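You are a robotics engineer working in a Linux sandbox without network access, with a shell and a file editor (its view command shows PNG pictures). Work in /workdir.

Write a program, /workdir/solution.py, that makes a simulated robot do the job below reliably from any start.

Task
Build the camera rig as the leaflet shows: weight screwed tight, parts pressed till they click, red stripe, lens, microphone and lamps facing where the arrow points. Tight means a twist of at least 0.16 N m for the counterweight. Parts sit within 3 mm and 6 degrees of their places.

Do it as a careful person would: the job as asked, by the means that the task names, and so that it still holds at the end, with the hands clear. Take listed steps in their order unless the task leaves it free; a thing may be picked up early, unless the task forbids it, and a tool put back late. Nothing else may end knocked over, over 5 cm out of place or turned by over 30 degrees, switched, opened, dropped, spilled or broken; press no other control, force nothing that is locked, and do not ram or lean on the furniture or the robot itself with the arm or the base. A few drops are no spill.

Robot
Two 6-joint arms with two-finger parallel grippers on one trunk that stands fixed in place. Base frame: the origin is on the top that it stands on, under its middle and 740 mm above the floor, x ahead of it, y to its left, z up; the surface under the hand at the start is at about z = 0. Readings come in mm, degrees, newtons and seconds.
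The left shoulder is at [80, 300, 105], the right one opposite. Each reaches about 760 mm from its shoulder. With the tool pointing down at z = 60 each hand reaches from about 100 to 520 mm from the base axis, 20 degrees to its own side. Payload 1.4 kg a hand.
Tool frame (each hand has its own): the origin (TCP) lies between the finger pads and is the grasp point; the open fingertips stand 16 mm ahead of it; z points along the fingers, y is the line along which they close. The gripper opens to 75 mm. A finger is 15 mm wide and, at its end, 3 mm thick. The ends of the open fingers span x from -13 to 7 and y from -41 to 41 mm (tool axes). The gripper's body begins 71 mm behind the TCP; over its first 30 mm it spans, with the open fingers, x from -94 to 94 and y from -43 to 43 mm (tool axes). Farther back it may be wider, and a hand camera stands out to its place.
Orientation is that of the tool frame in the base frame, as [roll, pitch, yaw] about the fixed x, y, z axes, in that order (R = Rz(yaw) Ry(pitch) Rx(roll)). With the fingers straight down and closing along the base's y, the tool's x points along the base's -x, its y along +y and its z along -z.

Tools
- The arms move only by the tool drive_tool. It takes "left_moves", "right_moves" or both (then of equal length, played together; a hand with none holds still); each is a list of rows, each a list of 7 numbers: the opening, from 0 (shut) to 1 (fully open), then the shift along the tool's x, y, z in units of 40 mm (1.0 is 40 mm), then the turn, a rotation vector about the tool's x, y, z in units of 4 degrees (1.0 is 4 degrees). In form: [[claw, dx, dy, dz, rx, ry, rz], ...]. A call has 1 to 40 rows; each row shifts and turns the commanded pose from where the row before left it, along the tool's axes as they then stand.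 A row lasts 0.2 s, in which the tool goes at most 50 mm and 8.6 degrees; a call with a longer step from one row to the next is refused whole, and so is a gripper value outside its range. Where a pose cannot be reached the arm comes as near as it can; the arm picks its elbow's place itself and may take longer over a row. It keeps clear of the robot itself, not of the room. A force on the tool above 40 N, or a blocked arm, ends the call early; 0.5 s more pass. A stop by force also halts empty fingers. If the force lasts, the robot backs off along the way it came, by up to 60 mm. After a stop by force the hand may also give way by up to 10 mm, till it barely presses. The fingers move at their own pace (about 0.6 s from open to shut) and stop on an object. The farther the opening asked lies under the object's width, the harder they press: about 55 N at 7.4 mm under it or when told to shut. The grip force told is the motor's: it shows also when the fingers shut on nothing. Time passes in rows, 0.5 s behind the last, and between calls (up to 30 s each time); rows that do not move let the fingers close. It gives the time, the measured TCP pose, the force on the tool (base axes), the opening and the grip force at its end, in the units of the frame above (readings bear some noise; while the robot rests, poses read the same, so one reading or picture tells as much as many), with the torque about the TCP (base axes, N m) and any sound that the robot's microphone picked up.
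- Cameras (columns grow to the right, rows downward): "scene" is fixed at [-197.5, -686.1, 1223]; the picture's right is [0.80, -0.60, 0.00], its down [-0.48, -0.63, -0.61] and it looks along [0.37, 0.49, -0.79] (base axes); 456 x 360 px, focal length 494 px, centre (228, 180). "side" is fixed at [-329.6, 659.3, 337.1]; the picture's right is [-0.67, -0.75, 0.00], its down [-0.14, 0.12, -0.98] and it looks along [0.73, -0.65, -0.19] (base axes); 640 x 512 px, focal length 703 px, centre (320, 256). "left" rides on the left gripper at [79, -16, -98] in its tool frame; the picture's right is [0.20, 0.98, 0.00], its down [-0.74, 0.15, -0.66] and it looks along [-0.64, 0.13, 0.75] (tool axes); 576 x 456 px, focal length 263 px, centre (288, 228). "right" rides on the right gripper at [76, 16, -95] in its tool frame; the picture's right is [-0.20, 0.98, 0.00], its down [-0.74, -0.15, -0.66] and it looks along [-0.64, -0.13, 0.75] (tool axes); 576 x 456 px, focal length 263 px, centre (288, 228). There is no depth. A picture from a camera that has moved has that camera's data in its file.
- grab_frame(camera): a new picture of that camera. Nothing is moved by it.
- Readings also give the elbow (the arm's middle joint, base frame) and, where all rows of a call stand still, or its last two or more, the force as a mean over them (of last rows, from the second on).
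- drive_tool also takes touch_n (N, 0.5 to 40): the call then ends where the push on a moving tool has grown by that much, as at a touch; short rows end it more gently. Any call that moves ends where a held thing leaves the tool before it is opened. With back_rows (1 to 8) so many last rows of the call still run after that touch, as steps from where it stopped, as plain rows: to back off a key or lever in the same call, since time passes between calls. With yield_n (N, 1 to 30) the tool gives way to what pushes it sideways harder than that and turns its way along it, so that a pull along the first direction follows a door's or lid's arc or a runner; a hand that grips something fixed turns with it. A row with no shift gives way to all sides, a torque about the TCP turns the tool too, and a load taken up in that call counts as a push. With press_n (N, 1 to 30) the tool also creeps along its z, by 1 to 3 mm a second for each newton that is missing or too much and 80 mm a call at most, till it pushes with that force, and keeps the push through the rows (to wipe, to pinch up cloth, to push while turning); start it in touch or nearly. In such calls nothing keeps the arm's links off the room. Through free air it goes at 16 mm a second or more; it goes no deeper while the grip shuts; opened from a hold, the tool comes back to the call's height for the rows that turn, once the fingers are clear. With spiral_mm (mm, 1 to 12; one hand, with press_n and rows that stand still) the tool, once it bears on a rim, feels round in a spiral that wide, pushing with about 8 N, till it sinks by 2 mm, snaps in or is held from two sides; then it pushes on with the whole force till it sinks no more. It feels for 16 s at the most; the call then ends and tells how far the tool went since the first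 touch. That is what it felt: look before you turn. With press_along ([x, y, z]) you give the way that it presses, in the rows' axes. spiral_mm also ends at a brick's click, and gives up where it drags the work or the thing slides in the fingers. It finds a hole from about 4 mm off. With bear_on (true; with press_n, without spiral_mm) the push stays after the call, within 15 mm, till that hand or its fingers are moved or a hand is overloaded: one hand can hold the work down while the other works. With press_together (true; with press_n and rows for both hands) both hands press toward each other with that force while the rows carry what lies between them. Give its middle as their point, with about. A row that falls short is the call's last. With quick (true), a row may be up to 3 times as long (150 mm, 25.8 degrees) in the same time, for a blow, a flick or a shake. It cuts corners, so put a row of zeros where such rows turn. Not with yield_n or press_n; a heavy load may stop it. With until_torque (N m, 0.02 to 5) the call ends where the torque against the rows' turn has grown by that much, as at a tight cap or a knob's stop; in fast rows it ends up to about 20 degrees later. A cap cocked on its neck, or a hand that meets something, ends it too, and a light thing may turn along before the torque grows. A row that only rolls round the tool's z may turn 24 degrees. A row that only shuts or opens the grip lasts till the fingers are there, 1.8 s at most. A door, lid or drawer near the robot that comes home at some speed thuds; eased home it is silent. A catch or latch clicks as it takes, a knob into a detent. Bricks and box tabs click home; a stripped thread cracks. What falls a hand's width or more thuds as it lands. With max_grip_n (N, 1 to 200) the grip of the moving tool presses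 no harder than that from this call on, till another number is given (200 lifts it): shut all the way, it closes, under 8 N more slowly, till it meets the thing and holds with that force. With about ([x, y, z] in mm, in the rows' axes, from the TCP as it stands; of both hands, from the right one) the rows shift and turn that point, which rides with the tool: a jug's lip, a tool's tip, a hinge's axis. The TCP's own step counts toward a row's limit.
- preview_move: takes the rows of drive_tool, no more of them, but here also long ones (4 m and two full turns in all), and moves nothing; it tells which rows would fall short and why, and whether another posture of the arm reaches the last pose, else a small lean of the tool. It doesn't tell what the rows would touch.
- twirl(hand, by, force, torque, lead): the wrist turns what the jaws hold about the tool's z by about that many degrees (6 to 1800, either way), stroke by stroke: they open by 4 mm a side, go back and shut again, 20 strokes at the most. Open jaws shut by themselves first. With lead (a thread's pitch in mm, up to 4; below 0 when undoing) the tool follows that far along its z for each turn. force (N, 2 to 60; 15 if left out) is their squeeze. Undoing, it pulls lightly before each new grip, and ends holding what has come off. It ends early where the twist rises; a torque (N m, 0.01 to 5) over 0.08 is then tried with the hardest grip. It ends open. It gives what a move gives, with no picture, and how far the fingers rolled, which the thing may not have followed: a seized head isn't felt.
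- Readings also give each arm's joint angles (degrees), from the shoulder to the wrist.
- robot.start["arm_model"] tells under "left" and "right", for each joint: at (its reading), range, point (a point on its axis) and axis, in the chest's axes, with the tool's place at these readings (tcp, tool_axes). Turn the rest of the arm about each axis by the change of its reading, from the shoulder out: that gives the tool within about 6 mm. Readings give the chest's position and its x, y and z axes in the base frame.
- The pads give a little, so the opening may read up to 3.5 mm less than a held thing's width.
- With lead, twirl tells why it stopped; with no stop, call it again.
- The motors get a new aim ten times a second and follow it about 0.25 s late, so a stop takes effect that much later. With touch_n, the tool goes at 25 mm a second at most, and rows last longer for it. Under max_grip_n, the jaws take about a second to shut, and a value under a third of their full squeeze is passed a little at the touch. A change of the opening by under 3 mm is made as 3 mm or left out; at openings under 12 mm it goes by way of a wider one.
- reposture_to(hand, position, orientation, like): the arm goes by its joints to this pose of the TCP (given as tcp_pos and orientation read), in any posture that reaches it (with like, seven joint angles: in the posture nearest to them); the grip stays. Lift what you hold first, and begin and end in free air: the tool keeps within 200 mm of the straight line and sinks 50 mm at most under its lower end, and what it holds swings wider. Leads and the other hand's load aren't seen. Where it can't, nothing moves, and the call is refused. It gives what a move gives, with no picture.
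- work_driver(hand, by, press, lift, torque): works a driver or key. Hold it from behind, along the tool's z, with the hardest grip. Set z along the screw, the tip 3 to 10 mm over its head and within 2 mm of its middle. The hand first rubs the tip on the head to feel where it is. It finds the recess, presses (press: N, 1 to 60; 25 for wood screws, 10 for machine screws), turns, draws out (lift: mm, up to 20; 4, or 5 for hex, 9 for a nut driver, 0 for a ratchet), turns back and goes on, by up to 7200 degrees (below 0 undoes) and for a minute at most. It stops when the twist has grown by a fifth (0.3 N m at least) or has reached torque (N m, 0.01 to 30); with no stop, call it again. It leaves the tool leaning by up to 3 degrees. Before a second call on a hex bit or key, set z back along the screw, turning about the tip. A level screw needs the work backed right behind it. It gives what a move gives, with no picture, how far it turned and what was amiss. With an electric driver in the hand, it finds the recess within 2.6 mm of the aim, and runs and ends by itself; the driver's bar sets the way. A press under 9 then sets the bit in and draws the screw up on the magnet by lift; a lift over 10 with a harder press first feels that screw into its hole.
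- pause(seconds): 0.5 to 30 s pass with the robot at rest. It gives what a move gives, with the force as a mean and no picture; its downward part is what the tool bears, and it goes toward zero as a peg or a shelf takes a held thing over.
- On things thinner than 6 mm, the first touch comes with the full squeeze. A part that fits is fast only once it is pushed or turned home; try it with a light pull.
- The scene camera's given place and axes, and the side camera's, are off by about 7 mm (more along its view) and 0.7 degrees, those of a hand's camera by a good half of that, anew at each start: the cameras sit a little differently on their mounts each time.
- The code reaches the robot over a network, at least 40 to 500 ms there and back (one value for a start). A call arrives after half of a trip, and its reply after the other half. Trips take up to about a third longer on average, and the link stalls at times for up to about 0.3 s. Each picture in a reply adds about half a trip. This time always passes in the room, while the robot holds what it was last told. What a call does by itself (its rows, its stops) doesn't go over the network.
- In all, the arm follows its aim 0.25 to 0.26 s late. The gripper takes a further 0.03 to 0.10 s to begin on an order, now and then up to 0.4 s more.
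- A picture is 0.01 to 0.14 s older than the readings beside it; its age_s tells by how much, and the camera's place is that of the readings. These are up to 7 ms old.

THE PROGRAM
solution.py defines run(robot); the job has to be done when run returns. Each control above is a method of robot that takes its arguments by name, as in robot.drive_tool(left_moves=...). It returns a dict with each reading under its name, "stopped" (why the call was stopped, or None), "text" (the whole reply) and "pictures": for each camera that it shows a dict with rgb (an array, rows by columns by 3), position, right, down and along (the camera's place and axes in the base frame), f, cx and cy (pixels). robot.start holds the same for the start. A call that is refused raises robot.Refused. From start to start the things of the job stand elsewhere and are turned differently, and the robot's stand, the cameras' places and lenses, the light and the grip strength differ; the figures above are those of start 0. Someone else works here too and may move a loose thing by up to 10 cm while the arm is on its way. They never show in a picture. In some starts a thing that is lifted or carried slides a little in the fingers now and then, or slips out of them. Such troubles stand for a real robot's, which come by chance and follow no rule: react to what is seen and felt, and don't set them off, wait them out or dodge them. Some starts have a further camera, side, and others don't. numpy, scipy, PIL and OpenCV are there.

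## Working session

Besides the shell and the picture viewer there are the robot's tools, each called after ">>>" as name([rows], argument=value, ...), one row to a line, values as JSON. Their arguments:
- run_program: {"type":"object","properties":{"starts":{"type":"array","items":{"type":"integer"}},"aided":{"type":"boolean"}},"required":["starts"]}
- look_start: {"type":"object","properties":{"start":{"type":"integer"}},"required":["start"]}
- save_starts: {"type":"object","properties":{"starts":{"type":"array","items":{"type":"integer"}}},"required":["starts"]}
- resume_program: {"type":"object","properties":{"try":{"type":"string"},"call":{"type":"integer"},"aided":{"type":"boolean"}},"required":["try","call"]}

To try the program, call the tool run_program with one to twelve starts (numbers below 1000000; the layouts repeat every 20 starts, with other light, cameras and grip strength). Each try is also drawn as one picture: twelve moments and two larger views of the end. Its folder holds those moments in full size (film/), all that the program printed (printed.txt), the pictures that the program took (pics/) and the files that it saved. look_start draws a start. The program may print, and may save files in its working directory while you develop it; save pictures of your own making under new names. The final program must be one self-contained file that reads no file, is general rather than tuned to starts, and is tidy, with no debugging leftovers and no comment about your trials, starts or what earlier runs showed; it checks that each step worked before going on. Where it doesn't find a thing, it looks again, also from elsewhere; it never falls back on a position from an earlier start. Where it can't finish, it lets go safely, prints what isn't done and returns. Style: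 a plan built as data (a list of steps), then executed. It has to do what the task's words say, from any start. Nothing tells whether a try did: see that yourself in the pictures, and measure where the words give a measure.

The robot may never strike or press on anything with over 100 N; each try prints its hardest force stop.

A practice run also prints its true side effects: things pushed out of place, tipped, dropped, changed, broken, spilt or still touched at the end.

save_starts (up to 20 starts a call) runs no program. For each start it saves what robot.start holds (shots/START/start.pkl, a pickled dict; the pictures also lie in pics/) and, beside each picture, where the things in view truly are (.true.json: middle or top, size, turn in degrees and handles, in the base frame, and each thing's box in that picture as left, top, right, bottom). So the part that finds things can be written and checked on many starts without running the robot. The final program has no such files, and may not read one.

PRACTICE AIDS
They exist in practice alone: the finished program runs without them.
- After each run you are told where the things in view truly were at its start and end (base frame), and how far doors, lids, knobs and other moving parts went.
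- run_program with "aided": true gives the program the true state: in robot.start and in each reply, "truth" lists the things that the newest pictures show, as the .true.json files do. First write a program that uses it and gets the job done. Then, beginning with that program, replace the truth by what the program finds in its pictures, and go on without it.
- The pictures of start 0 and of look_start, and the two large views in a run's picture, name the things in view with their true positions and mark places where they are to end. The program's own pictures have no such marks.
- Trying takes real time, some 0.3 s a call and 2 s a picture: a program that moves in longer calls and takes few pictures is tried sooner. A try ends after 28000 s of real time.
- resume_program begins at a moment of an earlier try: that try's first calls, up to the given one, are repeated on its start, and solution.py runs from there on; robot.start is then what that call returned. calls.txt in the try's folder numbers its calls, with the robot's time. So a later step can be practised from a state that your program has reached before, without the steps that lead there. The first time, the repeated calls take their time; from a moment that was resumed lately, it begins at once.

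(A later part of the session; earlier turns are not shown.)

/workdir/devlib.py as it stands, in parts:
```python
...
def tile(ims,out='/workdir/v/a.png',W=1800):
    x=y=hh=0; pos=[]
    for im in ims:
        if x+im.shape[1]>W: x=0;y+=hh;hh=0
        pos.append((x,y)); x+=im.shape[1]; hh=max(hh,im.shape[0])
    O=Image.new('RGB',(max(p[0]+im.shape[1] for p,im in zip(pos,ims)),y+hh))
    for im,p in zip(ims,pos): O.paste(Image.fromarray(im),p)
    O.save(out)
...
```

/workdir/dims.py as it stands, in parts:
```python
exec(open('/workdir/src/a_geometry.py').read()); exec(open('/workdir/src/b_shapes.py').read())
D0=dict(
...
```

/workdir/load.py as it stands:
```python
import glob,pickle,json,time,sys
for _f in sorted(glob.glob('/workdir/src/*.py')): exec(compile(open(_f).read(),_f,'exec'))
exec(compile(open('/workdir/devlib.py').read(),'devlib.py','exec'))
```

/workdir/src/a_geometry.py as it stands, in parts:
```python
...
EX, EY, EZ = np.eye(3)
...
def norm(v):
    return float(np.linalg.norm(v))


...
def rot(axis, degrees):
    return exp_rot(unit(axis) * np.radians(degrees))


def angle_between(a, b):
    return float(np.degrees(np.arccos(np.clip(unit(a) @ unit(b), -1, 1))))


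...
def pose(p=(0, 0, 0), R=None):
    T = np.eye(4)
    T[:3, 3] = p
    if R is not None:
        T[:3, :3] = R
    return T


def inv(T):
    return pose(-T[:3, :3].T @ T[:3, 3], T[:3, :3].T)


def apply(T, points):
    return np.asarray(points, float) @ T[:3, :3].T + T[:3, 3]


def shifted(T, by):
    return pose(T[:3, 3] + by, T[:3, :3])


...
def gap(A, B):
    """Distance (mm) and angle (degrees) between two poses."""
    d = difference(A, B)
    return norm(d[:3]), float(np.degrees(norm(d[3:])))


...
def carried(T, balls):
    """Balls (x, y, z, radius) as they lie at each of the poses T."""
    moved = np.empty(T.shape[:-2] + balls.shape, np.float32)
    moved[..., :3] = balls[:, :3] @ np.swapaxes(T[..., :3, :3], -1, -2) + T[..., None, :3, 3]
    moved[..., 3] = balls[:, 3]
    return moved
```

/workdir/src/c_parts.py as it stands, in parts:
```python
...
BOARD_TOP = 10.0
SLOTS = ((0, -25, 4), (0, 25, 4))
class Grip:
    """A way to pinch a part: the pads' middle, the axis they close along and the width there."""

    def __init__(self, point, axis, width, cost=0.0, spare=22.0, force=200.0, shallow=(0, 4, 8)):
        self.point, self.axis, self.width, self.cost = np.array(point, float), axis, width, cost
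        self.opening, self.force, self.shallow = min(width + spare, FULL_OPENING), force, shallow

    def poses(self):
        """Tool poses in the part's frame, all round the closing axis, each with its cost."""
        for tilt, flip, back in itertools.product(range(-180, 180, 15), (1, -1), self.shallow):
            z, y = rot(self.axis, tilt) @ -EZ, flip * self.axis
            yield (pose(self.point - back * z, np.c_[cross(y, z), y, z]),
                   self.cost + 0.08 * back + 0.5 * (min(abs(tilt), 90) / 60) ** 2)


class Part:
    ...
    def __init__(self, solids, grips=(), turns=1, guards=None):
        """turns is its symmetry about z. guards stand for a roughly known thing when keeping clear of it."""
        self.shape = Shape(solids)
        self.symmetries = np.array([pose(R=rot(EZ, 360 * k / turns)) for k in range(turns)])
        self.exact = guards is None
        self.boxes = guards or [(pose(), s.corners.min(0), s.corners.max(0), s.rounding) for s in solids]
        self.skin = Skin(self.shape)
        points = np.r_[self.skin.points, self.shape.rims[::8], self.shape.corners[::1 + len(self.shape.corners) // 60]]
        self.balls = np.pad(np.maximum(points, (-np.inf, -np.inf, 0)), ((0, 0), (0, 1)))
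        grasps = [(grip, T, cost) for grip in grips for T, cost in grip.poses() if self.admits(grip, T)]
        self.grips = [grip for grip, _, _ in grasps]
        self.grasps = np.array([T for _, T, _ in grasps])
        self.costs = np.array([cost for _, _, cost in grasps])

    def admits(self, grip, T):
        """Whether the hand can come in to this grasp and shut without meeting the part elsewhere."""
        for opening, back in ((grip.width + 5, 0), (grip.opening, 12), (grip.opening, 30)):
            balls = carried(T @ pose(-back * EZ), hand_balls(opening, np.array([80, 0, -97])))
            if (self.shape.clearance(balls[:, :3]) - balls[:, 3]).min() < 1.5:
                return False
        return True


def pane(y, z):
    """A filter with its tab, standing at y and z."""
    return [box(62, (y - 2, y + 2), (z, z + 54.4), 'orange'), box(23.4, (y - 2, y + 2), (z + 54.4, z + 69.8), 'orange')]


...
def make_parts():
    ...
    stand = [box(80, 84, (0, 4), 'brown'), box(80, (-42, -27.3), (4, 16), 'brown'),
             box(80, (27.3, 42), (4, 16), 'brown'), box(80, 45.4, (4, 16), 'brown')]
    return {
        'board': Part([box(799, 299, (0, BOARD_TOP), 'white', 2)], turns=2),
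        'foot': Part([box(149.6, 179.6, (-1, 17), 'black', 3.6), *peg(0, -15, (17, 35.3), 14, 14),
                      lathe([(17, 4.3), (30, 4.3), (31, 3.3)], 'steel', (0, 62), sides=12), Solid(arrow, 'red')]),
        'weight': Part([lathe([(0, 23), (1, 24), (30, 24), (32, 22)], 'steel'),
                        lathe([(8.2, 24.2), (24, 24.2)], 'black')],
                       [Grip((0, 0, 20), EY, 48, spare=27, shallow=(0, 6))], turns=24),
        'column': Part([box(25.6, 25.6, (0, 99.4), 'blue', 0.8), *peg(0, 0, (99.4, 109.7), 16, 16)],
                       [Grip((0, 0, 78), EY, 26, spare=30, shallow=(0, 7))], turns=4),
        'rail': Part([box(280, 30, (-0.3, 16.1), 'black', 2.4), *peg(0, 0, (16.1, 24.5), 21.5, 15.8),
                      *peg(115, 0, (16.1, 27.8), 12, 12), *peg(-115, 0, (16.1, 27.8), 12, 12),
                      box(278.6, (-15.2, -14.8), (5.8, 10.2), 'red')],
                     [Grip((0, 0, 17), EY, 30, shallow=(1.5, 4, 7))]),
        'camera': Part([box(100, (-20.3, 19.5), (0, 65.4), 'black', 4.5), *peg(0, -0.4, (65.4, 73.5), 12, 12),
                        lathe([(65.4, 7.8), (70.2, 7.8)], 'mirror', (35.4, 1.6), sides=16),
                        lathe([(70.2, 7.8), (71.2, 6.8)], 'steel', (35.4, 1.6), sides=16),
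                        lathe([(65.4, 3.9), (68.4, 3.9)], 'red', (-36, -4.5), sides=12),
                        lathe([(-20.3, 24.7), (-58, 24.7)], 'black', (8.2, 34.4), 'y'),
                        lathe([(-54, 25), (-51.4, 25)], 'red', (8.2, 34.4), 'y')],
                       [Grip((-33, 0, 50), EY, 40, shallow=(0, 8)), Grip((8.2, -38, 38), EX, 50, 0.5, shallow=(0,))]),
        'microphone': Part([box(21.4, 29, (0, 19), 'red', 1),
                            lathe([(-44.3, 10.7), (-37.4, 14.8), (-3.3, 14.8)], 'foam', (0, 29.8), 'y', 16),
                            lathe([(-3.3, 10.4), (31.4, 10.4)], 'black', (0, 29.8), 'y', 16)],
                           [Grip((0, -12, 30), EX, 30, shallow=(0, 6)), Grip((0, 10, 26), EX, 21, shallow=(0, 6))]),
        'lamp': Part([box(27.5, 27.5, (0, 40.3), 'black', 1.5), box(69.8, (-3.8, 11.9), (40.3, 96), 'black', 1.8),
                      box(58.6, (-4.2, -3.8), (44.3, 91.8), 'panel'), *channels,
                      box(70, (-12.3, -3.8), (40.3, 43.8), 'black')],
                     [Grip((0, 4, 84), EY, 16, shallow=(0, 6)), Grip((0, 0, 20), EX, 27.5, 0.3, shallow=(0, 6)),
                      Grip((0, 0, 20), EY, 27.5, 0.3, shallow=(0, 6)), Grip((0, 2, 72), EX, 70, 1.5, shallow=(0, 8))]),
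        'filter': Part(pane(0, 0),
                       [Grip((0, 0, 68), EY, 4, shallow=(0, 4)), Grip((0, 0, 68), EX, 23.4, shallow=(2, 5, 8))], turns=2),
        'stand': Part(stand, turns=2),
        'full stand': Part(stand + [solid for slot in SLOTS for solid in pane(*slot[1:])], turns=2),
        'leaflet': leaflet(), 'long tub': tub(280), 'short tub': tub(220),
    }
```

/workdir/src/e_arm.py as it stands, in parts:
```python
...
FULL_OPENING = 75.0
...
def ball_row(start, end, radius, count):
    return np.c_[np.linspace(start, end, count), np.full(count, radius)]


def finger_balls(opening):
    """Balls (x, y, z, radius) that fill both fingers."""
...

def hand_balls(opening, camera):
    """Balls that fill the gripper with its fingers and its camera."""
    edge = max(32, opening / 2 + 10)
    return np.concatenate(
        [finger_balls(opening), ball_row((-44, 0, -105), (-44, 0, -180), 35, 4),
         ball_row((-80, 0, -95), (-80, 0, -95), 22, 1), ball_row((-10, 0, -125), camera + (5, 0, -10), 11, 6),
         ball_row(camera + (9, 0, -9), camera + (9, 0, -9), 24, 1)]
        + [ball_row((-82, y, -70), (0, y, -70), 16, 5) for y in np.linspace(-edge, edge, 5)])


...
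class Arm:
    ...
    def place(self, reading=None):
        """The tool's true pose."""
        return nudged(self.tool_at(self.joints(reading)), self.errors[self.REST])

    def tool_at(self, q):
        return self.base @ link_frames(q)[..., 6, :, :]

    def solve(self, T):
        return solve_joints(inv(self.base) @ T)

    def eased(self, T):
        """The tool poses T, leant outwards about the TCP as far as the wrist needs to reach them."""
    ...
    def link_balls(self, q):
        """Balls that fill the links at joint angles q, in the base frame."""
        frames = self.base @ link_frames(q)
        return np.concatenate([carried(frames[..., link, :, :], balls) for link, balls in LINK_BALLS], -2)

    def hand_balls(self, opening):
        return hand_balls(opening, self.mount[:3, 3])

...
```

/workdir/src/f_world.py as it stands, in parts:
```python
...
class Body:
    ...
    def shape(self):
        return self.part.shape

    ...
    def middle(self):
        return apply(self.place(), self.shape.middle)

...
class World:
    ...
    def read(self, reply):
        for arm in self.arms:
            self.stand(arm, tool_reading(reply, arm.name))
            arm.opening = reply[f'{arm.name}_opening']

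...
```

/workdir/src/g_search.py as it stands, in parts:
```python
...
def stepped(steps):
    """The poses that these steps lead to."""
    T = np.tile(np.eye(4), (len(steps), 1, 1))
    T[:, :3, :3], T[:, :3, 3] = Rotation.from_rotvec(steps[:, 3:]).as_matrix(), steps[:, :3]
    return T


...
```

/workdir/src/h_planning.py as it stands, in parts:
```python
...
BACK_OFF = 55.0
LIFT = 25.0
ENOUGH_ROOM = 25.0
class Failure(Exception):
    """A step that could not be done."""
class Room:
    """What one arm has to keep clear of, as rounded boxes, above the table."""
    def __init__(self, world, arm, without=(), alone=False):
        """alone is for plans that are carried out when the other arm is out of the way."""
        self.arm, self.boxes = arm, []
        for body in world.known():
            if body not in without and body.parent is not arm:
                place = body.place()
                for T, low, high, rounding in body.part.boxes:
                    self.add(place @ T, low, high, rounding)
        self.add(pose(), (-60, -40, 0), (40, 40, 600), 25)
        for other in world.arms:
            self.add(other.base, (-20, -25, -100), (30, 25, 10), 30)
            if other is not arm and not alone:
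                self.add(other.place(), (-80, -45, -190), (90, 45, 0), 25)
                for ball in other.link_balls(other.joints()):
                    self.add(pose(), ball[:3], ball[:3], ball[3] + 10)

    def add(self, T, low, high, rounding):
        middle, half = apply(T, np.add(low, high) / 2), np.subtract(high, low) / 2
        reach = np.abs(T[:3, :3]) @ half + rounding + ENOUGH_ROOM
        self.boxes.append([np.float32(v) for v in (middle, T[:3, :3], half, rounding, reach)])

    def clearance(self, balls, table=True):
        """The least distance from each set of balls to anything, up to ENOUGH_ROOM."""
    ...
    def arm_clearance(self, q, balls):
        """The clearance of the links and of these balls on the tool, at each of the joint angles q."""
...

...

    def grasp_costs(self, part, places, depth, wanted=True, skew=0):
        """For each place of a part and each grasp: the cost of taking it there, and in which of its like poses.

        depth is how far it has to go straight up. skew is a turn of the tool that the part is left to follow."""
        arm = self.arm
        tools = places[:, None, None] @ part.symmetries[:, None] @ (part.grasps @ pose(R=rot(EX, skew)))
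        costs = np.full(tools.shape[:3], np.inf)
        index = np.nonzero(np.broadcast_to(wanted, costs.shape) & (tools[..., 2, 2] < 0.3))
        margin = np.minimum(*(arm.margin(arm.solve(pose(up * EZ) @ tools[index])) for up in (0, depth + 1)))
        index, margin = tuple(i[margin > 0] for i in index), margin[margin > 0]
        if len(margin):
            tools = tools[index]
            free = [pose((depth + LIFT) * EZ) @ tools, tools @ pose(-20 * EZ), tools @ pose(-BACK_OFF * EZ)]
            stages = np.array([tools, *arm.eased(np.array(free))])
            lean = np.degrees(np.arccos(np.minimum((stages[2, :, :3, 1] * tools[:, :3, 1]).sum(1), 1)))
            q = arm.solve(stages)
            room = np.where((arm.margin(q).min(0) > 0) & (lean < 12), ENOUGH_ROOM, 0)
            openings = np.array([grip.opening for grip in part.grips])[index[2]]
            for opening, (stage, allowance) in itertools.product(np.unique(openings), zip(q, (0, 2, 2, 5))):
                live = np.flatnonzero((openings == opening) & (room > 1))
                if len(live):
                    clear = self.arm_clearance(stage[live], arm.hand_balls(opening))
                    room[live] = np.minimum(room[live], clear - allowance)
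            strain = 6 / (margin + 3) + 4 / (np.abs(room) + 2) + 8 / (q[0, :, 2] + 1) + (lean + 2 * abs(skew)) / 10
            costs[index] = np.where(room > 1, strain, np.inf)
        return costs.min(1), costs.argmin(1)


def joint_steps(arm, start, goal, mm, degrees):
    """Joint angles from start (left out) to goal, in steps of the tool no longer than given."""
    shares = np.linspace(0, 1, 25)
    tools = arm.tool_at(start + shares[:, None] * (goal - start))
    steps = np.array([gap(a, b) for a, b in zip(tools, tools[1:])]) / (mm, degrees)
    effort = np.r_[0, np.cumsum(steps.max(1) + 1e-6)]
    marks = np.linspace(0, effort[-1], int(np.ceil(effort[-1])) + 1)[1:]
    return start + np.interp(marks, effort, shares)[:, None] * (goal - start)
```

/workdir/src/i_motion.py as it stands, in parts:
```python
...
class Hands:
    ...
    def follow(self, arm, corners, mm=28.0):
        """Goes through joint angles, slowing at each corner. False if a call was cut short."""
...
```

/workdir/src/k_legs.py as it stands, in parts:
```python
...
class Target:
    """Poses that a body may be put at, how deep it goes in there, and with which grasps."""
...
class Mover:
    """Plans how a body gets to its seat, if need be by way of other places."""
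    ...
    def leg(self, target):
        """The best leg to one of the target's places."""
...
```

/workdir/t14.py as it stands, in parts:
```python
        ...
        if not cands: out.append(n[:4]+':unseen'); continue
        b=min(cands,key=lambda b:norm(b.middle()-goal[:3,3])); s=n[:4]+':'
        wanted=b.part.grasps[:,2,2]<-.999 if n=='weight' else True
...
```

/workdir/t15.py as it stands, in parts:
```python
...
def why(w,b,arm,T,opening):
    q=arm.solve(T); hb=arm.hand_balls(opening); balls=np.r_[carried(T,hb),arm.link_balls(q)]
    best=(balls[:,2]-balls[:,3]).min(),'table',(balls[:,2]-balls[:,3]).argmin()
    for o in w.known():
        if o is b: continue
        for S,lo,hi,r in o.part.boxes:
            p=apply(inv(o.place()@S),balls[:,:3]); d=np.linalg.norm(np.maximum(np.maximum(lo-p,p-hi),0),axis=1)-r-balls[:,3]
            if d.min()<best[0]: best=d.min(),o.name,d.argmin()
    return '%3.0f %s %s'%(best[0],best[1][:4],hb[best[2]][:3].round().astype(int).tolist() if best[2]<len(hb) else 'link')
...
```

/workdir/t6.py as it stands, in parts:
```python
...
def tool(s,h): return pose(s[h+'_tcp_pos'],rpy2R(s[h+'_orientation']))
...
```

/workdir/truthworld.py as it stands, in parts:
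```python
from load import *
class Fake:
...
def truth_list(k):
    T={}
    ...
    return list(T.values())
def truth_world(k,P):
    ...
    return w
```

View /workdir/v/a.png

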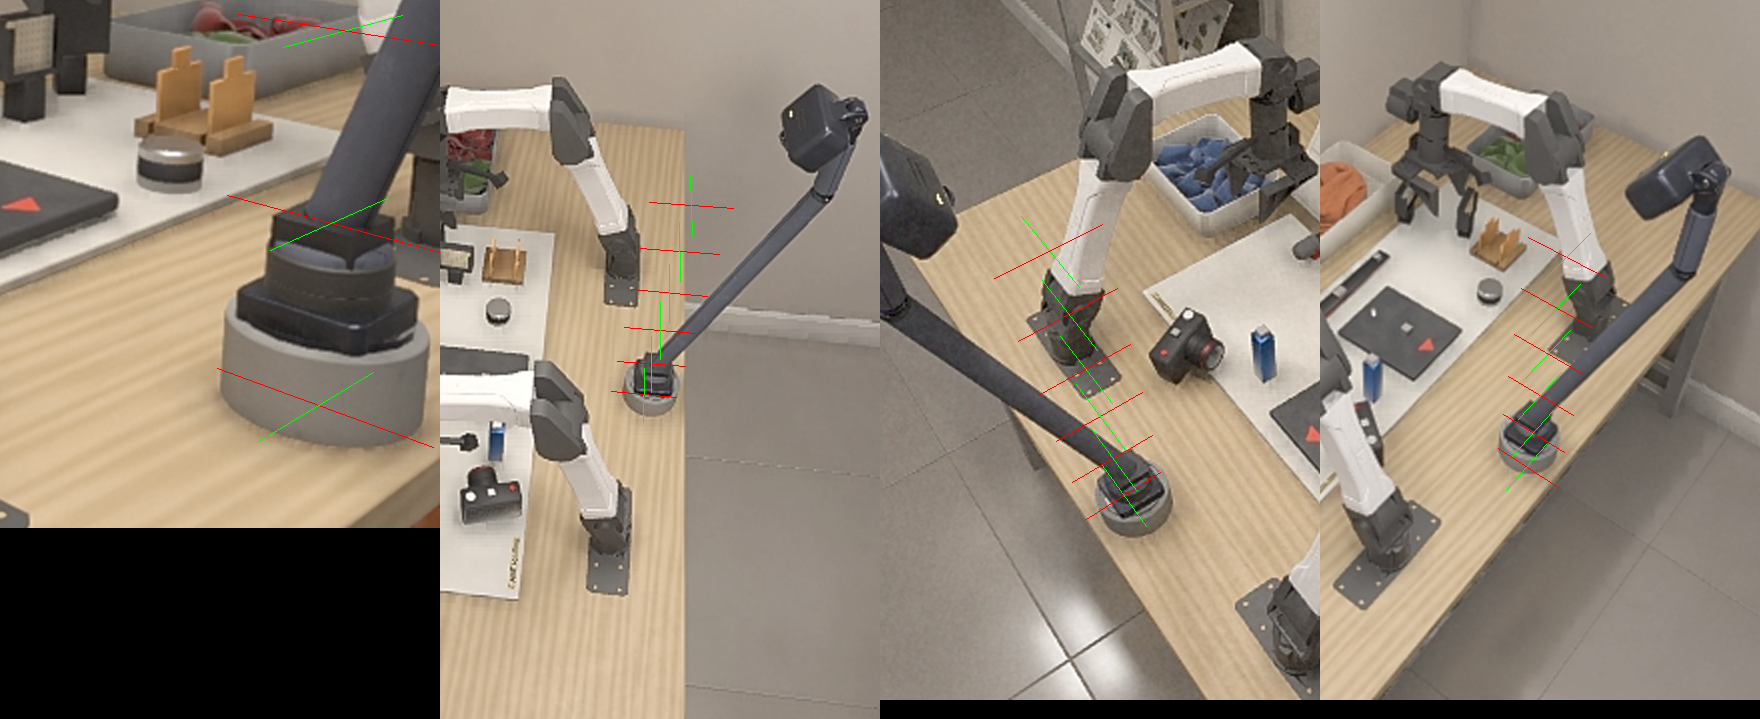

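```bash
cd /workdir && python - <<'EOF'
p='/workdir/src/h_planning.py'; s=open(p).read()
s=s.replace("        self.add(pose(), (-60, -40, 0), (40, 40, 600), 25)\n","        self.add(pose(), (-15, -15, 0), (15, 15, 85), 40)\n        self.add(pose(100 * EZ, rot(EY, -22)), (-5, -5, 0), (5, 5, 700), 25)\n")
old=s[s.index("    def grasp_costs"):s.index("def joint_steps")]
new='''    def ways_out(self, tools, balls, rises):
        """How an open hand best leaves the tool poses: two poses on its way, and the least room along it.

        It backs off along its fingers or, where rises allows it, goes straight up."""
        arm, poses, rooms = self.arm, [], []
        for way, allowed in ((-tools[:, :3, 2], True), (np.broadcast_to(EZ, (len(tools), 3)), rises)):
            stages = np.array([tools, tools])
            stages[..., :3, 3] += np.array([20, BACK_OFF])[:, None, None] * way
            stages = arm.eased(stages)
            q = arm.solve(stages)
            lean = np.degrees(np.arccos(np.minimum((stages[0, :, :3, 1] * tools[:, :3, 1]).sum(1), 1)))
            room = np.where((arm.margin(q).min(0) > 0) & (lean < 12) & allowed, ENOUGH_ROOM, -np.inf)
            if rooms:
                room[rooms[0] > 12] = -np.inf
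            for stage, allowance in zip(q, (2, 6)):
                live = np.flatnonzero(room > 0)
                room[live] = np.minimum(room[live], self.arm_clearance(stage[live], balls) - allowance - lean[live] / 4)
            poses.append(stages)
            rooms.append(room)
        return np.where((rooms[0] >= rooms[1])[:, None, None], *poses), np.maximum(*rooms)

    def grasp_costs(self, part, places, depth, wanted=True, skew=0):
        """For each place of a part and each grasp: the cost of taking it there, and in which of its like poses.

        depth is how far it has to go straight up. skew is a turn of the tool that the part is left to follow."""
        arm = self.arm
        tools = places[:, None, None] @ part.symmetries[:, None] @ (part.grasps @ pose(R=rot(EX, skew)))
        costs = np.full(tools.shape[:3], np.inf)
        possible = np.broadcast_to(wanted, costs.shape) & (tools[..., 2, 2] < 0.3)
        for grip in dict.fromkeys(part.grips):
            index = np.nonzero(possible & [grip is other for other in part.grips])
            q = arm.solve(np.array([tools[index], pose((depth + 1) * EZ) @ tools[index]]))
            margin, balls = arm.margin(q).min(0), arm.hand_balls(grip.opening(0))
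            room = np.where(margin > 0, ENOUGH_ROOM, 0)
            room[room > 1] = self.arm_clearance(q[0, room > 1], balls)
            if (room > 1).any():
                index, margin, q, room = tuple(i[room > 1] for i in index), margin[room > 1], q[0, room > 1], room[room > 1]
                lifted = arm.solve(arm.eased(pose((depth + LIFT) * EZ) @ tools[index]))
                room = np.min([room, self.ways_out(tools[index], balls, part.rises[index[2]])[1],
                               np.where(arm.margin(lifted) > 0, self.arm_clearance(lifted, balls) - 2, 0)], 0)
                strain = 6 / (margin + 3) + 6 / (np.abs(room) + 2) + 8 / (q[:, 2] + 1) + abs(skew) / 6
                costs[index] = np.where(room > 1, strain, np.inf)
        return costs.min(1), costs.argmin(1)


'''
s=s.replace(old,new)
open(p,'w').write(s)
p='/workdir/src/c_parts.py'; s=open(p).read()
s=s.replace('''    def __init__(self, point, axis, width, cost=0.0, spare=22.0, force=200.0, shallow=(0, 4, 8)):
        self.point, self.axis, self.width, self.cost = np.array(point, float), axis, width, cost
        self.opening, self.force, self.shallow = min(width + spare, FULL_OPENING), force, shallow
''','''    def __init__(self, point, axis, width, cost=0.0, shallow=(0, 4, 8)):
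        self.point, self.axis, self.width = np.array(point, float), axis, width
        self.cost, self.shallow = cost, shallow

    def opening(self, room):
        """How far to open the fingers, given the room that the narrowest opening would leave outside them."""
        return min(self.width + np.clip(room + 4, 8, 24), FULL_OPENING)
''')
s=s.replace('''        grasps = [(grip, T, cost) for grip in grips for T, cost in grip.poses() if self.admits(grip, T)]
''','''        grasps = [(grip, T, cost) for grip in grips for T, cost in grip.poses() if self.admits(grip, T, -T[:3, 2])]
        self.rises = np.array([self.admits(grip, T, EZ) for grip, T, _ in grasps])
''')
old=s[s.index("    def admits"):s.index("def pane")]
new='''    def admits(self, grip, T, way):
        """Whether the hand can come to this grasp from a direction and shut without meeting the part elsewhere."""
        for opening, back in ((grip.width + 5, 0), *((grip.opening(room), back) for room in (0, 20) for back in (15, 35))):
            balls = carried(shifted(T, back * way), hand_balls(opening, np.array([80, 0, -97])))
            if (self.shape.clearance(balls[:, :3]) - balls[:, 3]).min() < 1.5:
                return False
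        return True


'''
s=s.replace(old,new).replace(", spare=27","").replace(", spare=30","")
open(p,'w').write(s)
p='/workdir/src/k_legs.py'; s=open(p).read()
open(p,'w').write(s)
p='/workdir/t14.py'; s=open(p).read()
s=s.replace("b=min(cands,key=lambda b:norm(b.middle()-goal[:3,3])); s=n[:4]+':'","b=min(cands,key=lambda b:norm(b.middle()-goal[:3,3]) if n!='filter' else Mover(w,b,12).leg(Target([goal],d)).cost); s=n[:4]+':'")
open(p,'w').write(s)
EOF
(timeout 550 python t14.py 0 1 2 3 4 5 6 7 8 9 > o1.txt 2>&1 &  timeout 550 python t14.py 10 11 12 13 14 15 16 17 18 19 > o2.txt 2>&1; wait); cat o1.txt o2.txt
```

```text
0 5s weig:r0/0/2.6> colu:r0/30/1.6> rail:r0/30/4.1> came:l0/30/2.6> micr:l0/30/5.3>[382 169]r0/45/2.7> lamp:r3/30/3.5> lamp:r0/0/6.8>[ 171 -141]l0/30/2.7> filt:r1/45/4.4> filt:FAIL
1 4s weig:r0/0/2.9> colu:l0/30/1.7> rail:l0/30/3.1> came:l0/15/3.9> micr:l0/30s/5.7> lamp:r0/45/2.6> lamp:r0/0/7.2>[ 171 -141]l0/45/3.9> filt:r0/45/4.2> filt:FAIL
2 3s weig:r0/0/2.7> colu:r0/30/1.6> rail:r0/30/3.1> came:l1/30/2.9> micr:l0/15/5.6>[227 187]r0/45/2.6> lamp:r3/30/3.5> lamp:r3/60/4.3> filt:r1/45/4.2> filt:FAIL
3 6s weig:r0/0/2.7> colu:r0/30/1.6> rail:l0/30/3.2> came:l0/45/2.6> micr:l0/0/5.1>[330 234]r0/45/2.7> lamp:r0/30/6.0>[ 440 -300]r3/30/3.4> lamp:r0/30/6.3>[377  88]l0/30/2.1> filt:r1/45/4.3> filt:FAIL
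4 6s weig:r0/0/2.6> colu:r0/30/1.6> rail:r0/0/7.5>[ 416 -110]r0/30/3.1> came:r0/45/2.1> micr:l0/30/5.9>[247 221]r0/45/3.2> lamp:r0/45/3.2> lamp:r0/0/6.5>[ 409 -176]l0/45/3.5> filt:FAIL filt:FAIL
5 3s weig:r0/0/2.9> colu:l0/30/1.7> rail:l0/30/3.2> came:r1/45/2.8> micr:l0/45/2.9> lamp:r3/45/3.5> lamp:r3/60/4.8> filt:r1/45/5.1> filt:FAIL
6 14s weig:l0/0/2.9> colu:l0/30/1.7> rail:l0/30/3.0> came:l0/45/2.7> micr:l0/30/3.5> lamp:r0/45/2.7> lamp:r1/105/13.4>[ 426 -105]Ll3/45/10.2>[367 272]l3/30/3.6> filt:r0/60/4.0> filt:FAIL
7 4s weig:l0/0/2.8> colu:l0/30/1.7> rail:l0/30/3.1> came:l0/30/2.6> micr:l0/45/3.0> lamp:r3/30/3.6> lamp:r0/15/7.1>[ 144 -130]l3/45/3.8> filt:r0/45/4.1> filt:FAIL
8 6s weig:l0/0/2.6> colu:l0/15/1.7> rail:l0/15/3.4> came:l0/30/3.2> micr:l0/0/5.3>[307 321]l0/45/2.5> lamp:r0/45/2.5> lamp:r0/15/7.3>[158  65]l3/30/3.7> filt:r0/60/3.5> filt:l1/45/4.1>
9 14s weig:l0/0/3.0> colu:l0/30/1.7> rail:l0/30/3.1> came:l0/30/2.5> micr:l0/45/2.7> lamp:r0/30/2.8> lamp:r1/105/13.2>[ 384 -149]Lr3/60/9.7>[444  89]l3/45/3.5> filt:r0/45/4.2> filt:FAIL
10 5s weig:r0/0/3.0> colu:l0/30/1.7> rail:l0/30/3.1> came:l1/15/3.3> micr:l0/0/5.6>[399 198]l0/45/2.7> lamp:r3/45/3.6> lamp:r0/30/7.3>[ 416 -211]r3/45/4.8> filt:r1/45/5.3> filt:FAIL
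11 4s weig:r0/0/2.7> colu:r0/30/1.6> rail:r0/30/3.1> came:l1/30/3.0> micr:l0/15/5.3>[382 169]r0/45/2.7> lamp:r3/30/3.5> lamp:r3/60/4.4> filt:r1/45/4.4> filt:FAIL
12 8s weig:r0/0/2.6> colu:r0/30/1.6> rail:r0/30/3.1> came:r0/45/2.2> micr:l0/0/5.1>[349 198]r0/45/2.7> lamp:r3/30/4.5> lamp:r3/60/10.5>[461 -73]l3/60/3.9> filt:r1/45/4.4> filt:FAIL
13 5s weig:l0/0/2.8> colu:l0/30/1.7> rail:l0/30/3.1> came:l1/30/3.5> micr:l0/0/5.5>[399 198]l0/45/2.6> lamp:r3/30/3.9> lamp:r0/15/7.3>[ 144 -130]l3/45/3.8> filt:r0/45/4.2> filt:FAIL
14 5s weig:r0/0/2.6> colu:r0/30/1.6> rail:r0/30/3.0> came:l1/30/3.0> micr:r0/45/3.7> lamp:FAIL lamp:r3/45/5.1> filt:FAIL filt:FAIL
15 5s weig:r0/0/2.6> colu:r0/30/1.6> rail:r0/15/3.6> came:r0/45/2.1> micr:l0/15/5.4>[382 169]r0/45/2.7> lamp:r3/30/3.4> lamp:r0/30/6.8>[327 165]l0/30/2.4> filt:r1/45/4.4> filt:FAIL
16 4s weig:r0/0/2.5> colu:r0/30/1.6> rail:r0/0/3.8> came:r0/45/2.2> micr:l0/30/5.1>[377  88]r0/45/2.6> lamp:r3/30/3.7> lamp:r0/30/5.2> filt:r1/45/3.3> filt:r1/60/4.8>
17 7s weig:r0/0/2.9> colu:l0/30/1.7> rail:l0/30/3.1> came:l0/15/4.9> micr:l0/45/2.8> lamp:r0/15/5.8>[ 409 -176]r0/45/2.8> lamp:r0/15/7.5>[ 144 -130]l3/45/3.8> filt:r0/45/4.2> filt:FAIL
18 15s weig:r0/0/2.6> colu:r0/15/1.6> rail:r0/15/3.2> came:l0/60/2.6> micr:r0/45/3.0> lamp:r0/30/6.5>[ 460 -416]r3/30/3.5> lamp:r2/135/8.8>[244  13]Ll0/45/2.5> filt:r1/45/3.3> filt:r1/60/5.1>
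19 2s weig:r0/0/2.7> colu:l0/30/1.6> rail:r0/30/3.1> came:l1/30/2.9> micr:l0/45/3.4> lamp:r3/30/3.5> lamp:r3/60/4.9> filt:r1/45/5.1> filt:FAIL
```

```bash
cd /workdir && cat > src/k_legs.py <<'EOF'


# ---------------------------------------------------------------- choosing grasps

REGRASP_COST = 5.0
SKEWS = (0, 9, -9)


class Target:
    """Poses that a body may be put at, how deep it goes in there, with which grasps, and what it costs to go on."""

    def __init__(self, places, depth=0.0, wanted=True, onward=0.0):
        self.places, self.depth, self.wanted = np.array(places), depth, wanted
        self.onward = np.broadcast_to(onward, len(self.places))


class Leg:
    """One hand's share in moving a body: to a place, or into the other hand.

    The body is first renamed to its like pose. In that frame the tool takes it at 'take' and has it at 'hold'."""

    def __init__(self, cost=np.inf, arm=None, grasp=None, like=None, hold=None, skew=0, place=None):
        self.cost, self.arm, self.grasp, self.like, self.hold = cost, arm, grasp, like, hold
        self.take = None if hold is None else hold @ pose(R=rot(EX, skew))
        self.place, self.last, self.next = place, False, None


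def cheapest(*legs):
    return min(legs, key=lambda leg: leg.cost)


class Mover:
    """Plans how a body gets to its seat, if need be by way of other places or of the other hand."""

    def __init__(self, world, body, depth=0.0, shunned=()):
        """depth is how deep the body now sits in something. shunned lists (arm, grip) that have failed."""
        self.world, self.body, self.part = world, body, body.part
        self.rooms = [Room(world, arm, [body], alone=True) for arm in world.arms]
        if body.parent in world.arms:
            self.takes = np.full((2, 1, len(self.part.grasps)), np.inf)
            self.likes, self.skews = np.zeros((2,) + self.takes.shape, int)
            like, grasp = self.part.nearest_grasp(inv(body.T))
            self.takes[world.arms.index(body.parent), 0, grasp], self.likes[:] = 0, like
        else:
            options = [self.costs(Target([body.place()], depth), skew) for skew in SKEWS[:1 if depth else None]]
            costs, likes = np.swapaxes(options, 0, 1)
            self.skews, self.takes = costs.argmin(0), costs.min(0) + self.part.costs
            self.likes = np.take_along_axis(likes, self.skews[None], 0)[0].astype(int)
        self.takes += [[[1.5 * shunned.count((arm, grip)) for grip in self.part.grips]] for arm in world.arms]

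    def costs(self, target, skew=0, wanted=(True, True)):
        """Costs and like poses, each by arm, place and grasp."""
        found = [room.grasp_costs(self.part, target.places, target.depth, want & target.wanted, skew)
                 for room, want in zip(self.rooms, wanted)]
        return np.array([costs for costs, _ in found]), np.array([likes for _, likes in found])

    def ends(self, target):
        """What it costs to get to the target with each arm and grasp."""
        return (self.costs(target)[0] + target.onward[:, None]).min(1, keepdims=True) + self.part.costs

    def taking(self, cost, a, g, like=0, place=None):
        first, second = self.part.symmetries[[self.likes[a, 0, g], like]]
        return Leg(cost, self.world.arms[a], g, first @ inv(second), second @ self.part.grasps[g],
                   SKEWS[self.skews[a, 0, g]], place)

    def leg(self, target):
        """The best leg to one of the target's places."""
        if not len(target.places):
            return Leg()
        puts, likes = self.costs(target, wanted=np.isfinite(self.takes[:, 0]))
        way = np.linalg.norm(target.places[:, :3, 3] - self.body.place()[:3, 3], axis=1)
        total = self.takes + puts + (target.onward + way / 400)[:, None]
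        a, p, g = np.unravel_index(total.argmin(), total.shape)
        return self.taking(total[a, p, g], a, g, likes[a, p, g], target.places[p])

    def by_way_of(self, stops, target):
        """The best leg to one of the stops, from which a second one gets to the target."""
        ends, best = self.ends(target), Leg()
        for batch in np.array_split(stops.places, 1 + len(stops.places) // 200):
            onward = (self.costs(Target(batch, stops.depth), wanted=np.isfinite(ends[:, 0]))[0] + ends).min((0, 2))
            onward += np.linalg.norm(batch[:, :3, 3] - target.places[0, :3, 3], axis=1) / 400 + 1
            good = np.isfinite(onward)
            best = cheapest(best, self.leg(Target(batch[good], stops.depth, onward=onward[good])))
            if best.cost < 1.5 * REGRASP_COST:
                break
        return best

    def hand_to_hand(self, target):
        """The best leg into the other hand, from which the body gets to the target with at most one more handover."""
        part, ends = self.part, self.ends(target)[:, 0]
        for _ in range(2):
            further, options = np.full(ends.shape, np.inf), []
            for a in (0, 1):
                for g in np.argsort(ends[1 - a])[:min(30, np.isfinite(ends[1 - a]).sum())]:
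                    for hold in part.symmetries @ part.grasps[g]:
                        room = part.room_beside(hold, part.grips[g])
                        costs = np.where(room > 2, ends[1 - a, g] + 3 + 12 / np.abs(room), np.inf)
                        further[a] = np.minimum(further[a], costs + part.costs)
                        costs += self.takes[a, 0]
                        options += [(costs[h], a, h, g, hold) for h in np.flatnonzero(np.isfinite(costs))]
            for cost, a, h, g, hold in sorted(options, key=lambda option: option[0])[:25]:
                leg = self.taking(cost, a, h)
                leg.next = Leg(0, self.world.arms[1 - a], g, np.eye(4), hold)
                if self.meeting(leg) is not None:
                    return leg
            ends = further
        return Leg()

    def meeting(self, leg):
        """A pose of the body in the air at which it can pass from the leg's hand to the next; or None."""
        chance, count = np.random.default_rng(0), 30000
        places = np.tile(np.eye(4), (count, 1, 1))
        places[:, :3, :3] = Rotation.from_quat(chance.normal(size=(count, 4))).as_matrix()
        places[:, :3, 3] = chance.uniform((130, -150, 100), (450, 150, 420), (count, 3))
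        costs, balls = places[:, 2, 3] / 300, []
        for side in (leg, leg.next):
            for back in (0, BACK_OFF):
                margin = side.arm.margin(side.arm.solve(places @ side.hold @ pose(-back * EZ)))
                places, costs = places[margin > 5], (costs + 5 / np.maximum(margin, 5))[margin > 5]
        if not len(places):
            return None
        for side in (leg, leg.next):
            room, arm = self.rooms[self.world.arms.index(side.arm)], side.arm
            q = arm.solve(np.array([places @ side.hold @ pose(-back * EZ) for back in (0, BACK_OFF)]))
            for stage in q:
                clear = room.arm_clearance(stage, np.r_[arm.hand_balls(40), carried(inv(side.hold), self.part.balls)])
                costs += np.where(clear > 8, 20 / np.abs(clear), np.inf)
            balls.append(np.concatenate([arm.link_balls(q[0]), carried(arm.tool_at(q[0]), WRIST_BALLS)], 1))
        costs[apart(*balls) < 20] = np.inf
        return places[costs.argmin()] if np.isfinite(costs).any() else None

    def free_places(self, R, site):
        """Poses in random order at which the body, turned by R, lies flat and clear of the rest and of the site."""
        board = next(body for body in self.world.bodies if body.name == 'board')
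        chance, count = np.random.default_rng(0), 3000
        places = stepped(np.c_[chance.uniform((140, -480), (520, 480), (count, 2)), np.zeros((count, 3)),
                               chance.uniform(-np.pi, np.pi, count)])
        lying = pose(R=R)
        lying[2, 3] = -apply(lying, self.part.balls[:, :3])[:, 2].min()
        places = places @ lying
        points = apply(inv(board.place()), carried(places, self.part.balls)[..., :3])
        beyond = (np.abs(points[..., :2]) - board.shape.high[:2]).max(2)
        on_board = beyond.max(1) < -6
        places[on_board, 2, 3] += BOARD_TOP
        places = places[on_board | (beyond.min(1) > 8)]
        room = Room(self.world, self.world.arms[0], [self.body, board], alone=True)
        room.add(*site, 15)
        return places[room.clearance(carried(places, self.part.balls), table=False) > 15][:1000]

    def towards(self, seat, site, slots=None):
        """The next leg towards a seat. A body that only stands in slots may also pass from hand to hand."""
        best = self.leg(seat)
        best.last = True
        if best.cost < REGRASP_COST + 1:
            return best
        stops = slots or Target(self.free_places(np.eye(3), site))
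        best = cheapest(best, self.by_way_of(stops, seat))
        if np.isinf(best.cost) and slots:
            best = self.hand_to_hand(seat)
        elif np.isinf(best.cost) and angle_between(self.body.place()[:3, 2], EZ) > 5:
            nearness = np.linalg.norm(stops.places[:, :3, 3] - seat.places[0, :3, 3], axis=1) / 100
            near = np.argsort(nearness)[:300]
            upright = Target(stops.places[near], onward=nearness[near])
            side = max(SIDES_DOWN, key=lambda R: R[2] @ self.body.place()[2, :3])
            best = cheapest(self.leg(upright), self.by_way_of(Target(self.free_places(side, site)), upright))
        if np.isinf(best.cost):
            raise Failure(f'no way was found to move the {self.body.name}')
        return best
EOF
python - <<'EOF'
p='/workdir/src/a_geometry.py'; s=open(p).read()
s+='''

def apart(first, second):
    """The least gap between two sets of balls, or between each pair of many."""
    a, b = np.float32(first), np.float32(second)
    squares = ((a[..., :3] ** 2).sum(-1)[..., None] + (b[..., :3] ** 2).sum(-1)[..., None, :]
               - 2 * a[..., :3] @ np.swapaxes(b[..., :3], -1, -2))
    return (np.sqrt(np.maximum(squares, 0)) - a[..., 3:] - b[..., None, :, 3]).min((-1, -2))
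'''
open(p,'w').write(s)
p='/workdir/src/e_arm.py'; s=open(p).read()
s=s.replace("def hand_balls(opening, camera):\n","WRIST_BALLS = ball_row((-44, 0, -105), (-44, 0, -180), 35, 4)\n\n\ndef hand_balls(opening, camera=np.array([80, 0, -97])):\n")
s=s.replace("[finger_balls(opening), ball_row((-44, 0, -105), (-44, 0, -180), 35, 4),","[finger_balls(opening), WRIST_BALLS,")
open(p,'w').write(s)
p='/workdir/src/c_parts.py'; s=open(p).read()
s=s.replace("hand_balls(opening, np.array([80, 0, -97]))","hand_balls(opening)")
s=s.replace("cost=0.0, shallow=(0, 4, 8)):","cost=0.0, shallow=(0, 4, 8), step=15):").replace("self.cost, self.shallow = cost, shallow","self.cost, self.shallow, self.step = cost, shallow, step")
s=s.replace("itertools.product(range(-180, 180, 15), (1, -1), self.shallow)","itertools.product(np.arange(-180, 180, self.step), (1, -1), self.shallow)")
s=s.replace('''def pane(y, z):''','''@@def pane(y, z):''').replace('''        return True


@@''','''        return True

    def nearest_grasp(self, hold):
        """The like pose and the grasp that come nearest to a pose of the tool."""
        off = self.symmetries[:, None] @ self.grasps - hold
        off = np.linalg.norm(off[..., :3, 3], axis=-1) + 60 * np.linalg.norm(off[..., :3, :3], axis=(-1, -2))
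        return np.unravel_index(off.argmin(), off.shape)

    def room_beside(self, hold, grip):
        """For each grasp, the gap between that hand and another one that has the part at a pose."""
        other, room = carried(hold, hand_balls(grip.opening(6))), np.full(len(self.grasps), -1.0)
        for own in dict.fromkeys(self.grips):
            index = np.flatnonzero([own is each for each in self.grips] & (self.grasps[:, :3, 2] @ hold[:3, 2] < 0.3))
            room[index] = apart(carried(self.grasps[index], hand_balls(own.opening(6))), other)
        return np.minimum(room, 15)


''')
s=s.replace('''[Grip((0, 0, 68), EY, 4, shallow=(0, 4)), Grip((0, 0, 68), EX, 23.4, shallow=(2, 5, 8))], turns=2),''',
'''[Grip((0, 0, 67), EY, 4, shallow=(0, 4), step=7.5), Grip((0, 0, 66), EX, 23.4, shallow=(3, 7), step=7.5),
                        Grip((24, 0, 40), EY, 4, shallow=(0,), step=7.5), Grip((0, 0, 6), EY, 4, shallow=(0,)),
                        Grip((0, 0, 42), EX, 62, 0.5, shallow=(4,), step=7.5)], turns=2),''')
open(p,'w').write(s)
EOF
cat > t14.py <<'EOF'
from truthworld import *
P=make_parts()
SEATS=[('weight','foot',(0,62,17),14),('column','foot',(0,-15,17),18.3),('rail','column',(0,0,99.7),10),('camera','rail',(0,0,16.1),8.4),('microphone','camera',(0,-.4,65.4),8),('lamp','rail',(115,0,16.1),12),('lamp','rail',(-115,0,16.1),12),('filter','lamp0',(0,-6.7,43.8),44),('filter','lamp1',(0,-6.7,43.8),44)]
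only=sys.argv[1]
for k in map(int,sys.argv[2:]):
    w=truth_world(k,P); done={'foot':[b for b in w.bodies if b.name=='foot'][0]}; out=[]; t0=time.time()
    st=[b for b in w.bodies if b.name=='stand']; site=(done['foot'].place()@pose((0,-15,0)),(-140,-15,0),(140,15,100))
    for n,on,seat,d in SEATS:
        if on not in done: continue
        goal=done[on].place()@pose(seat); cands=[b for b in w.bodies if b.name==n and b not in done.values()]
        if not cands: out.append(n[:4]+':unseen'); continue
        b=min(cands,key=lambda b:norm(b.middle()-goal[:3,3]) if n!='filter' else Mover(w,b,12).leg(Target([goal],d)).cost); s=n[:4]+':'
        wanted=b.part.grasps[:,2,2]<-.999 if n=='weight' else True
        try:
            for i in range(5 if only in('all',n) else 0):
                M=Mover(w,b,12 if n=='filter' else 0); L=M.towards(Target([goal],d,wanted),site,Target([st[0].place()@pose(x) for x in SLOTS],12) if n=='filter' else None)
                tilt=angle_between(L.hold[:3,2],-EZ)
                s+='%s%d/%.0f%s/%.1f>'%(L.arm.name[0],[g for g in dict.fromkeys(b.part.grips)].index(b.part.grips[L.grasp]),tilt,'s' if gap(L.hold,L.take)[1]>1 else '',L.cost)
                if L.last: break
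                if L.next: s+='H'+str(M.meeting(L)[:3,3].round().astype(int)); b.parent=L.next.arm; b.T=inv(L.next.hold); continue
                b.T=L.place; b.parent=None; s+=str(L.place[:2,3].round().astype(int))+('' if L.place[2,2]>.9 else 'L')
        except Failure as e: s+='FAIL'
        b.T=goal; b.parent=None; done[n if n not in('lamp','filter') else n+str(int(n+'0' in done))]=b
        if only in('all',n): out.append(s)
    print(k,'%.0fs'%(time.time()-t0),' '.join(out),flush=True)
EOF
(timeout 550 python t14.py filter 0 1 2 3 4 5 6 7 8 9 > o1.txt 2>&1 &  timeout 550 python t14.py filter 10 11 12 13 14 15 16 17 18 19 > o2.txt 2>&1; wait); cat o1.txt o2.txt
```

```text
0 4s filt:FAIL filt:r2/30/7.7>H[423 -73 241]l0/75/2.1>
1 2s filt:r0/45/4.3> filt:r4/45/9.9>H[396 -57 197]l1/75/2.1>
2 4s filt:FAIL filt:r2/30/7.7>H[450 -54 292]l0/75/2.0>
3 2s filt:FAIL filt:r0/8/7.8>[ 273 -360]l0/68/5.3>
4 8s filt:r0/23/12.0>H[430 -45 399]l3/60/6.7>H[426  84 250]r0/75/2.7> filt:r2/38/7.6>H[390 -73 216]l0/68/2.2>
5 6s filt:r2/45/12.3>H[370  24 363]l1/75/2.7> filt:r4/38/9.4>H[420 -65 308]l1/82/2.5>
6 1s filt:r0/52/4.2> filt:FAIL
7 2s filt:r0/45/4.3> filt:r4/45/9.9>H[396 -57 197]l1/75/2.1>
8 2s filt:r0/60/3.8> filt:FAIL
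9 2s filt:r0/45/4.3> filt:r4/45/9.9>H[396 -57 197]l1/75/2.1>
10 6s filt:r2/45/12.2>H[370  24 363]l1/75/2.7> filt:r4/45/9.7>H[396 -57 197]l1/75/1.9>
11 5s filt:FAIL filt:r2/30/7.7>H[423 -73 241]l0/75/2.0>
12 4s filt:FAIL filt:r2/30/7.7>H[423 -73 241]l0/75/2.0>
13 3s filt:r0/45/4.3> filt:r4/45/9.9>H[396 -57 197]l1/75/2.1>
14 8s filt:r0/23/12.0>H[430 -45 399]l3/60/6.8>H[426  84 250]r0/75/2.7> filt:r2/38/7.6>H[390 -73 216]l0/68/2.1>
15 5s filt:FAIL filt:r2/30/7.7>H[423 -73 241]l0/75/2.0>
16 5s filt:FAIL filt:r4/45/8.5>H[360  41 127]l1/60/2.6>
17 3s filt:r0/45/4.3> filt:r4/45/9.9>H[396 -57 197]l1/75/2.1>
18 2s filt:FAIL filt:r0/0/8.8>[ 279 -458]r1/75/6.2>
19 6s filt:r2/52/12.4>H[238  38 330]l1/82/3.4> filt:r2/38/7.6>H[450 -54 292]l0/68/2.1>
```

```bash
cd /workdir && sed -i 's/Grip((0, 0, 66), EX, 23.4, shallow=(3, 7), step=7.5)/Grip((0, 0, 68), EX, 23.4, shallow=(4, 8), step=7.5)/' src/c_parts.py && (timeout 550 python t14.py filter 0 1 2 3 4 5 6 8 > o1.txt 2>&1 &  timeout 550 python t14.py filter 10 11 14 16 18 19 > o2.txt 2>&1; wait); cat o1.txt o2.txt
```

```text
0 7s filt:r1/38/4.3> filt:r2/30/7.7>H[423 -73 241]l0/75/2.1>
1 4s filt:r0/45/4.3> filt:r4/45/9.8>H[420 -65 308]l1/68/1.5>
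2 7s filt:r1/45/4.2> filt:r2/38/7.7>H[423 -73 241]l0/68/2.2>
3 1s filt:r1/38/3.9> filt:l0/68/5.3>
4 12s filt:r2/15/11.6>H[445  69 281]l3/75/6.2>H[355  22 311]r1/68/1.9> filt:r2/38/7.6>H[390 -73 216]l0/68/2.2>
5 4s filt:r1/45/5.1> filt:r2/30/8.0>H[450 -54 292]l0/75/2.3>
6 10s filt:r0/52/4.2> filt:l1/60/12.8>H[ 280 -128  108]r3/75/5.9>H[ 280 -128  108]l1/52/1.5>
8 2s filt:l1/60/3.7> filt:l1/45/4.1>
10 5s filt:r1/45/5.3> filt:r2/30/8.3>H[450 -54 292]l0/75/2.6>
11 7s filt:r1/38/4.3> filt:r2/30/7.7>H[423 -73 241]l0/75/2.0>
14 13s filt:r2/15/11.6>H[445  69 281]l3/75/6.2>H[355  22 311]r1/68/1.9> filt:r2/38/7.6>H[390 -73 216]l0/68/2.1>
16 1s filt:r1/45/3.3> filt:r1/68/4.6>
18 1s filt:r1/45/3.3> filt:r1/52/4.6>
19 6s filt:r1/45/5.1> filt:r2/38/7.6>H[450 -54 292]l0/68/2.1>
```

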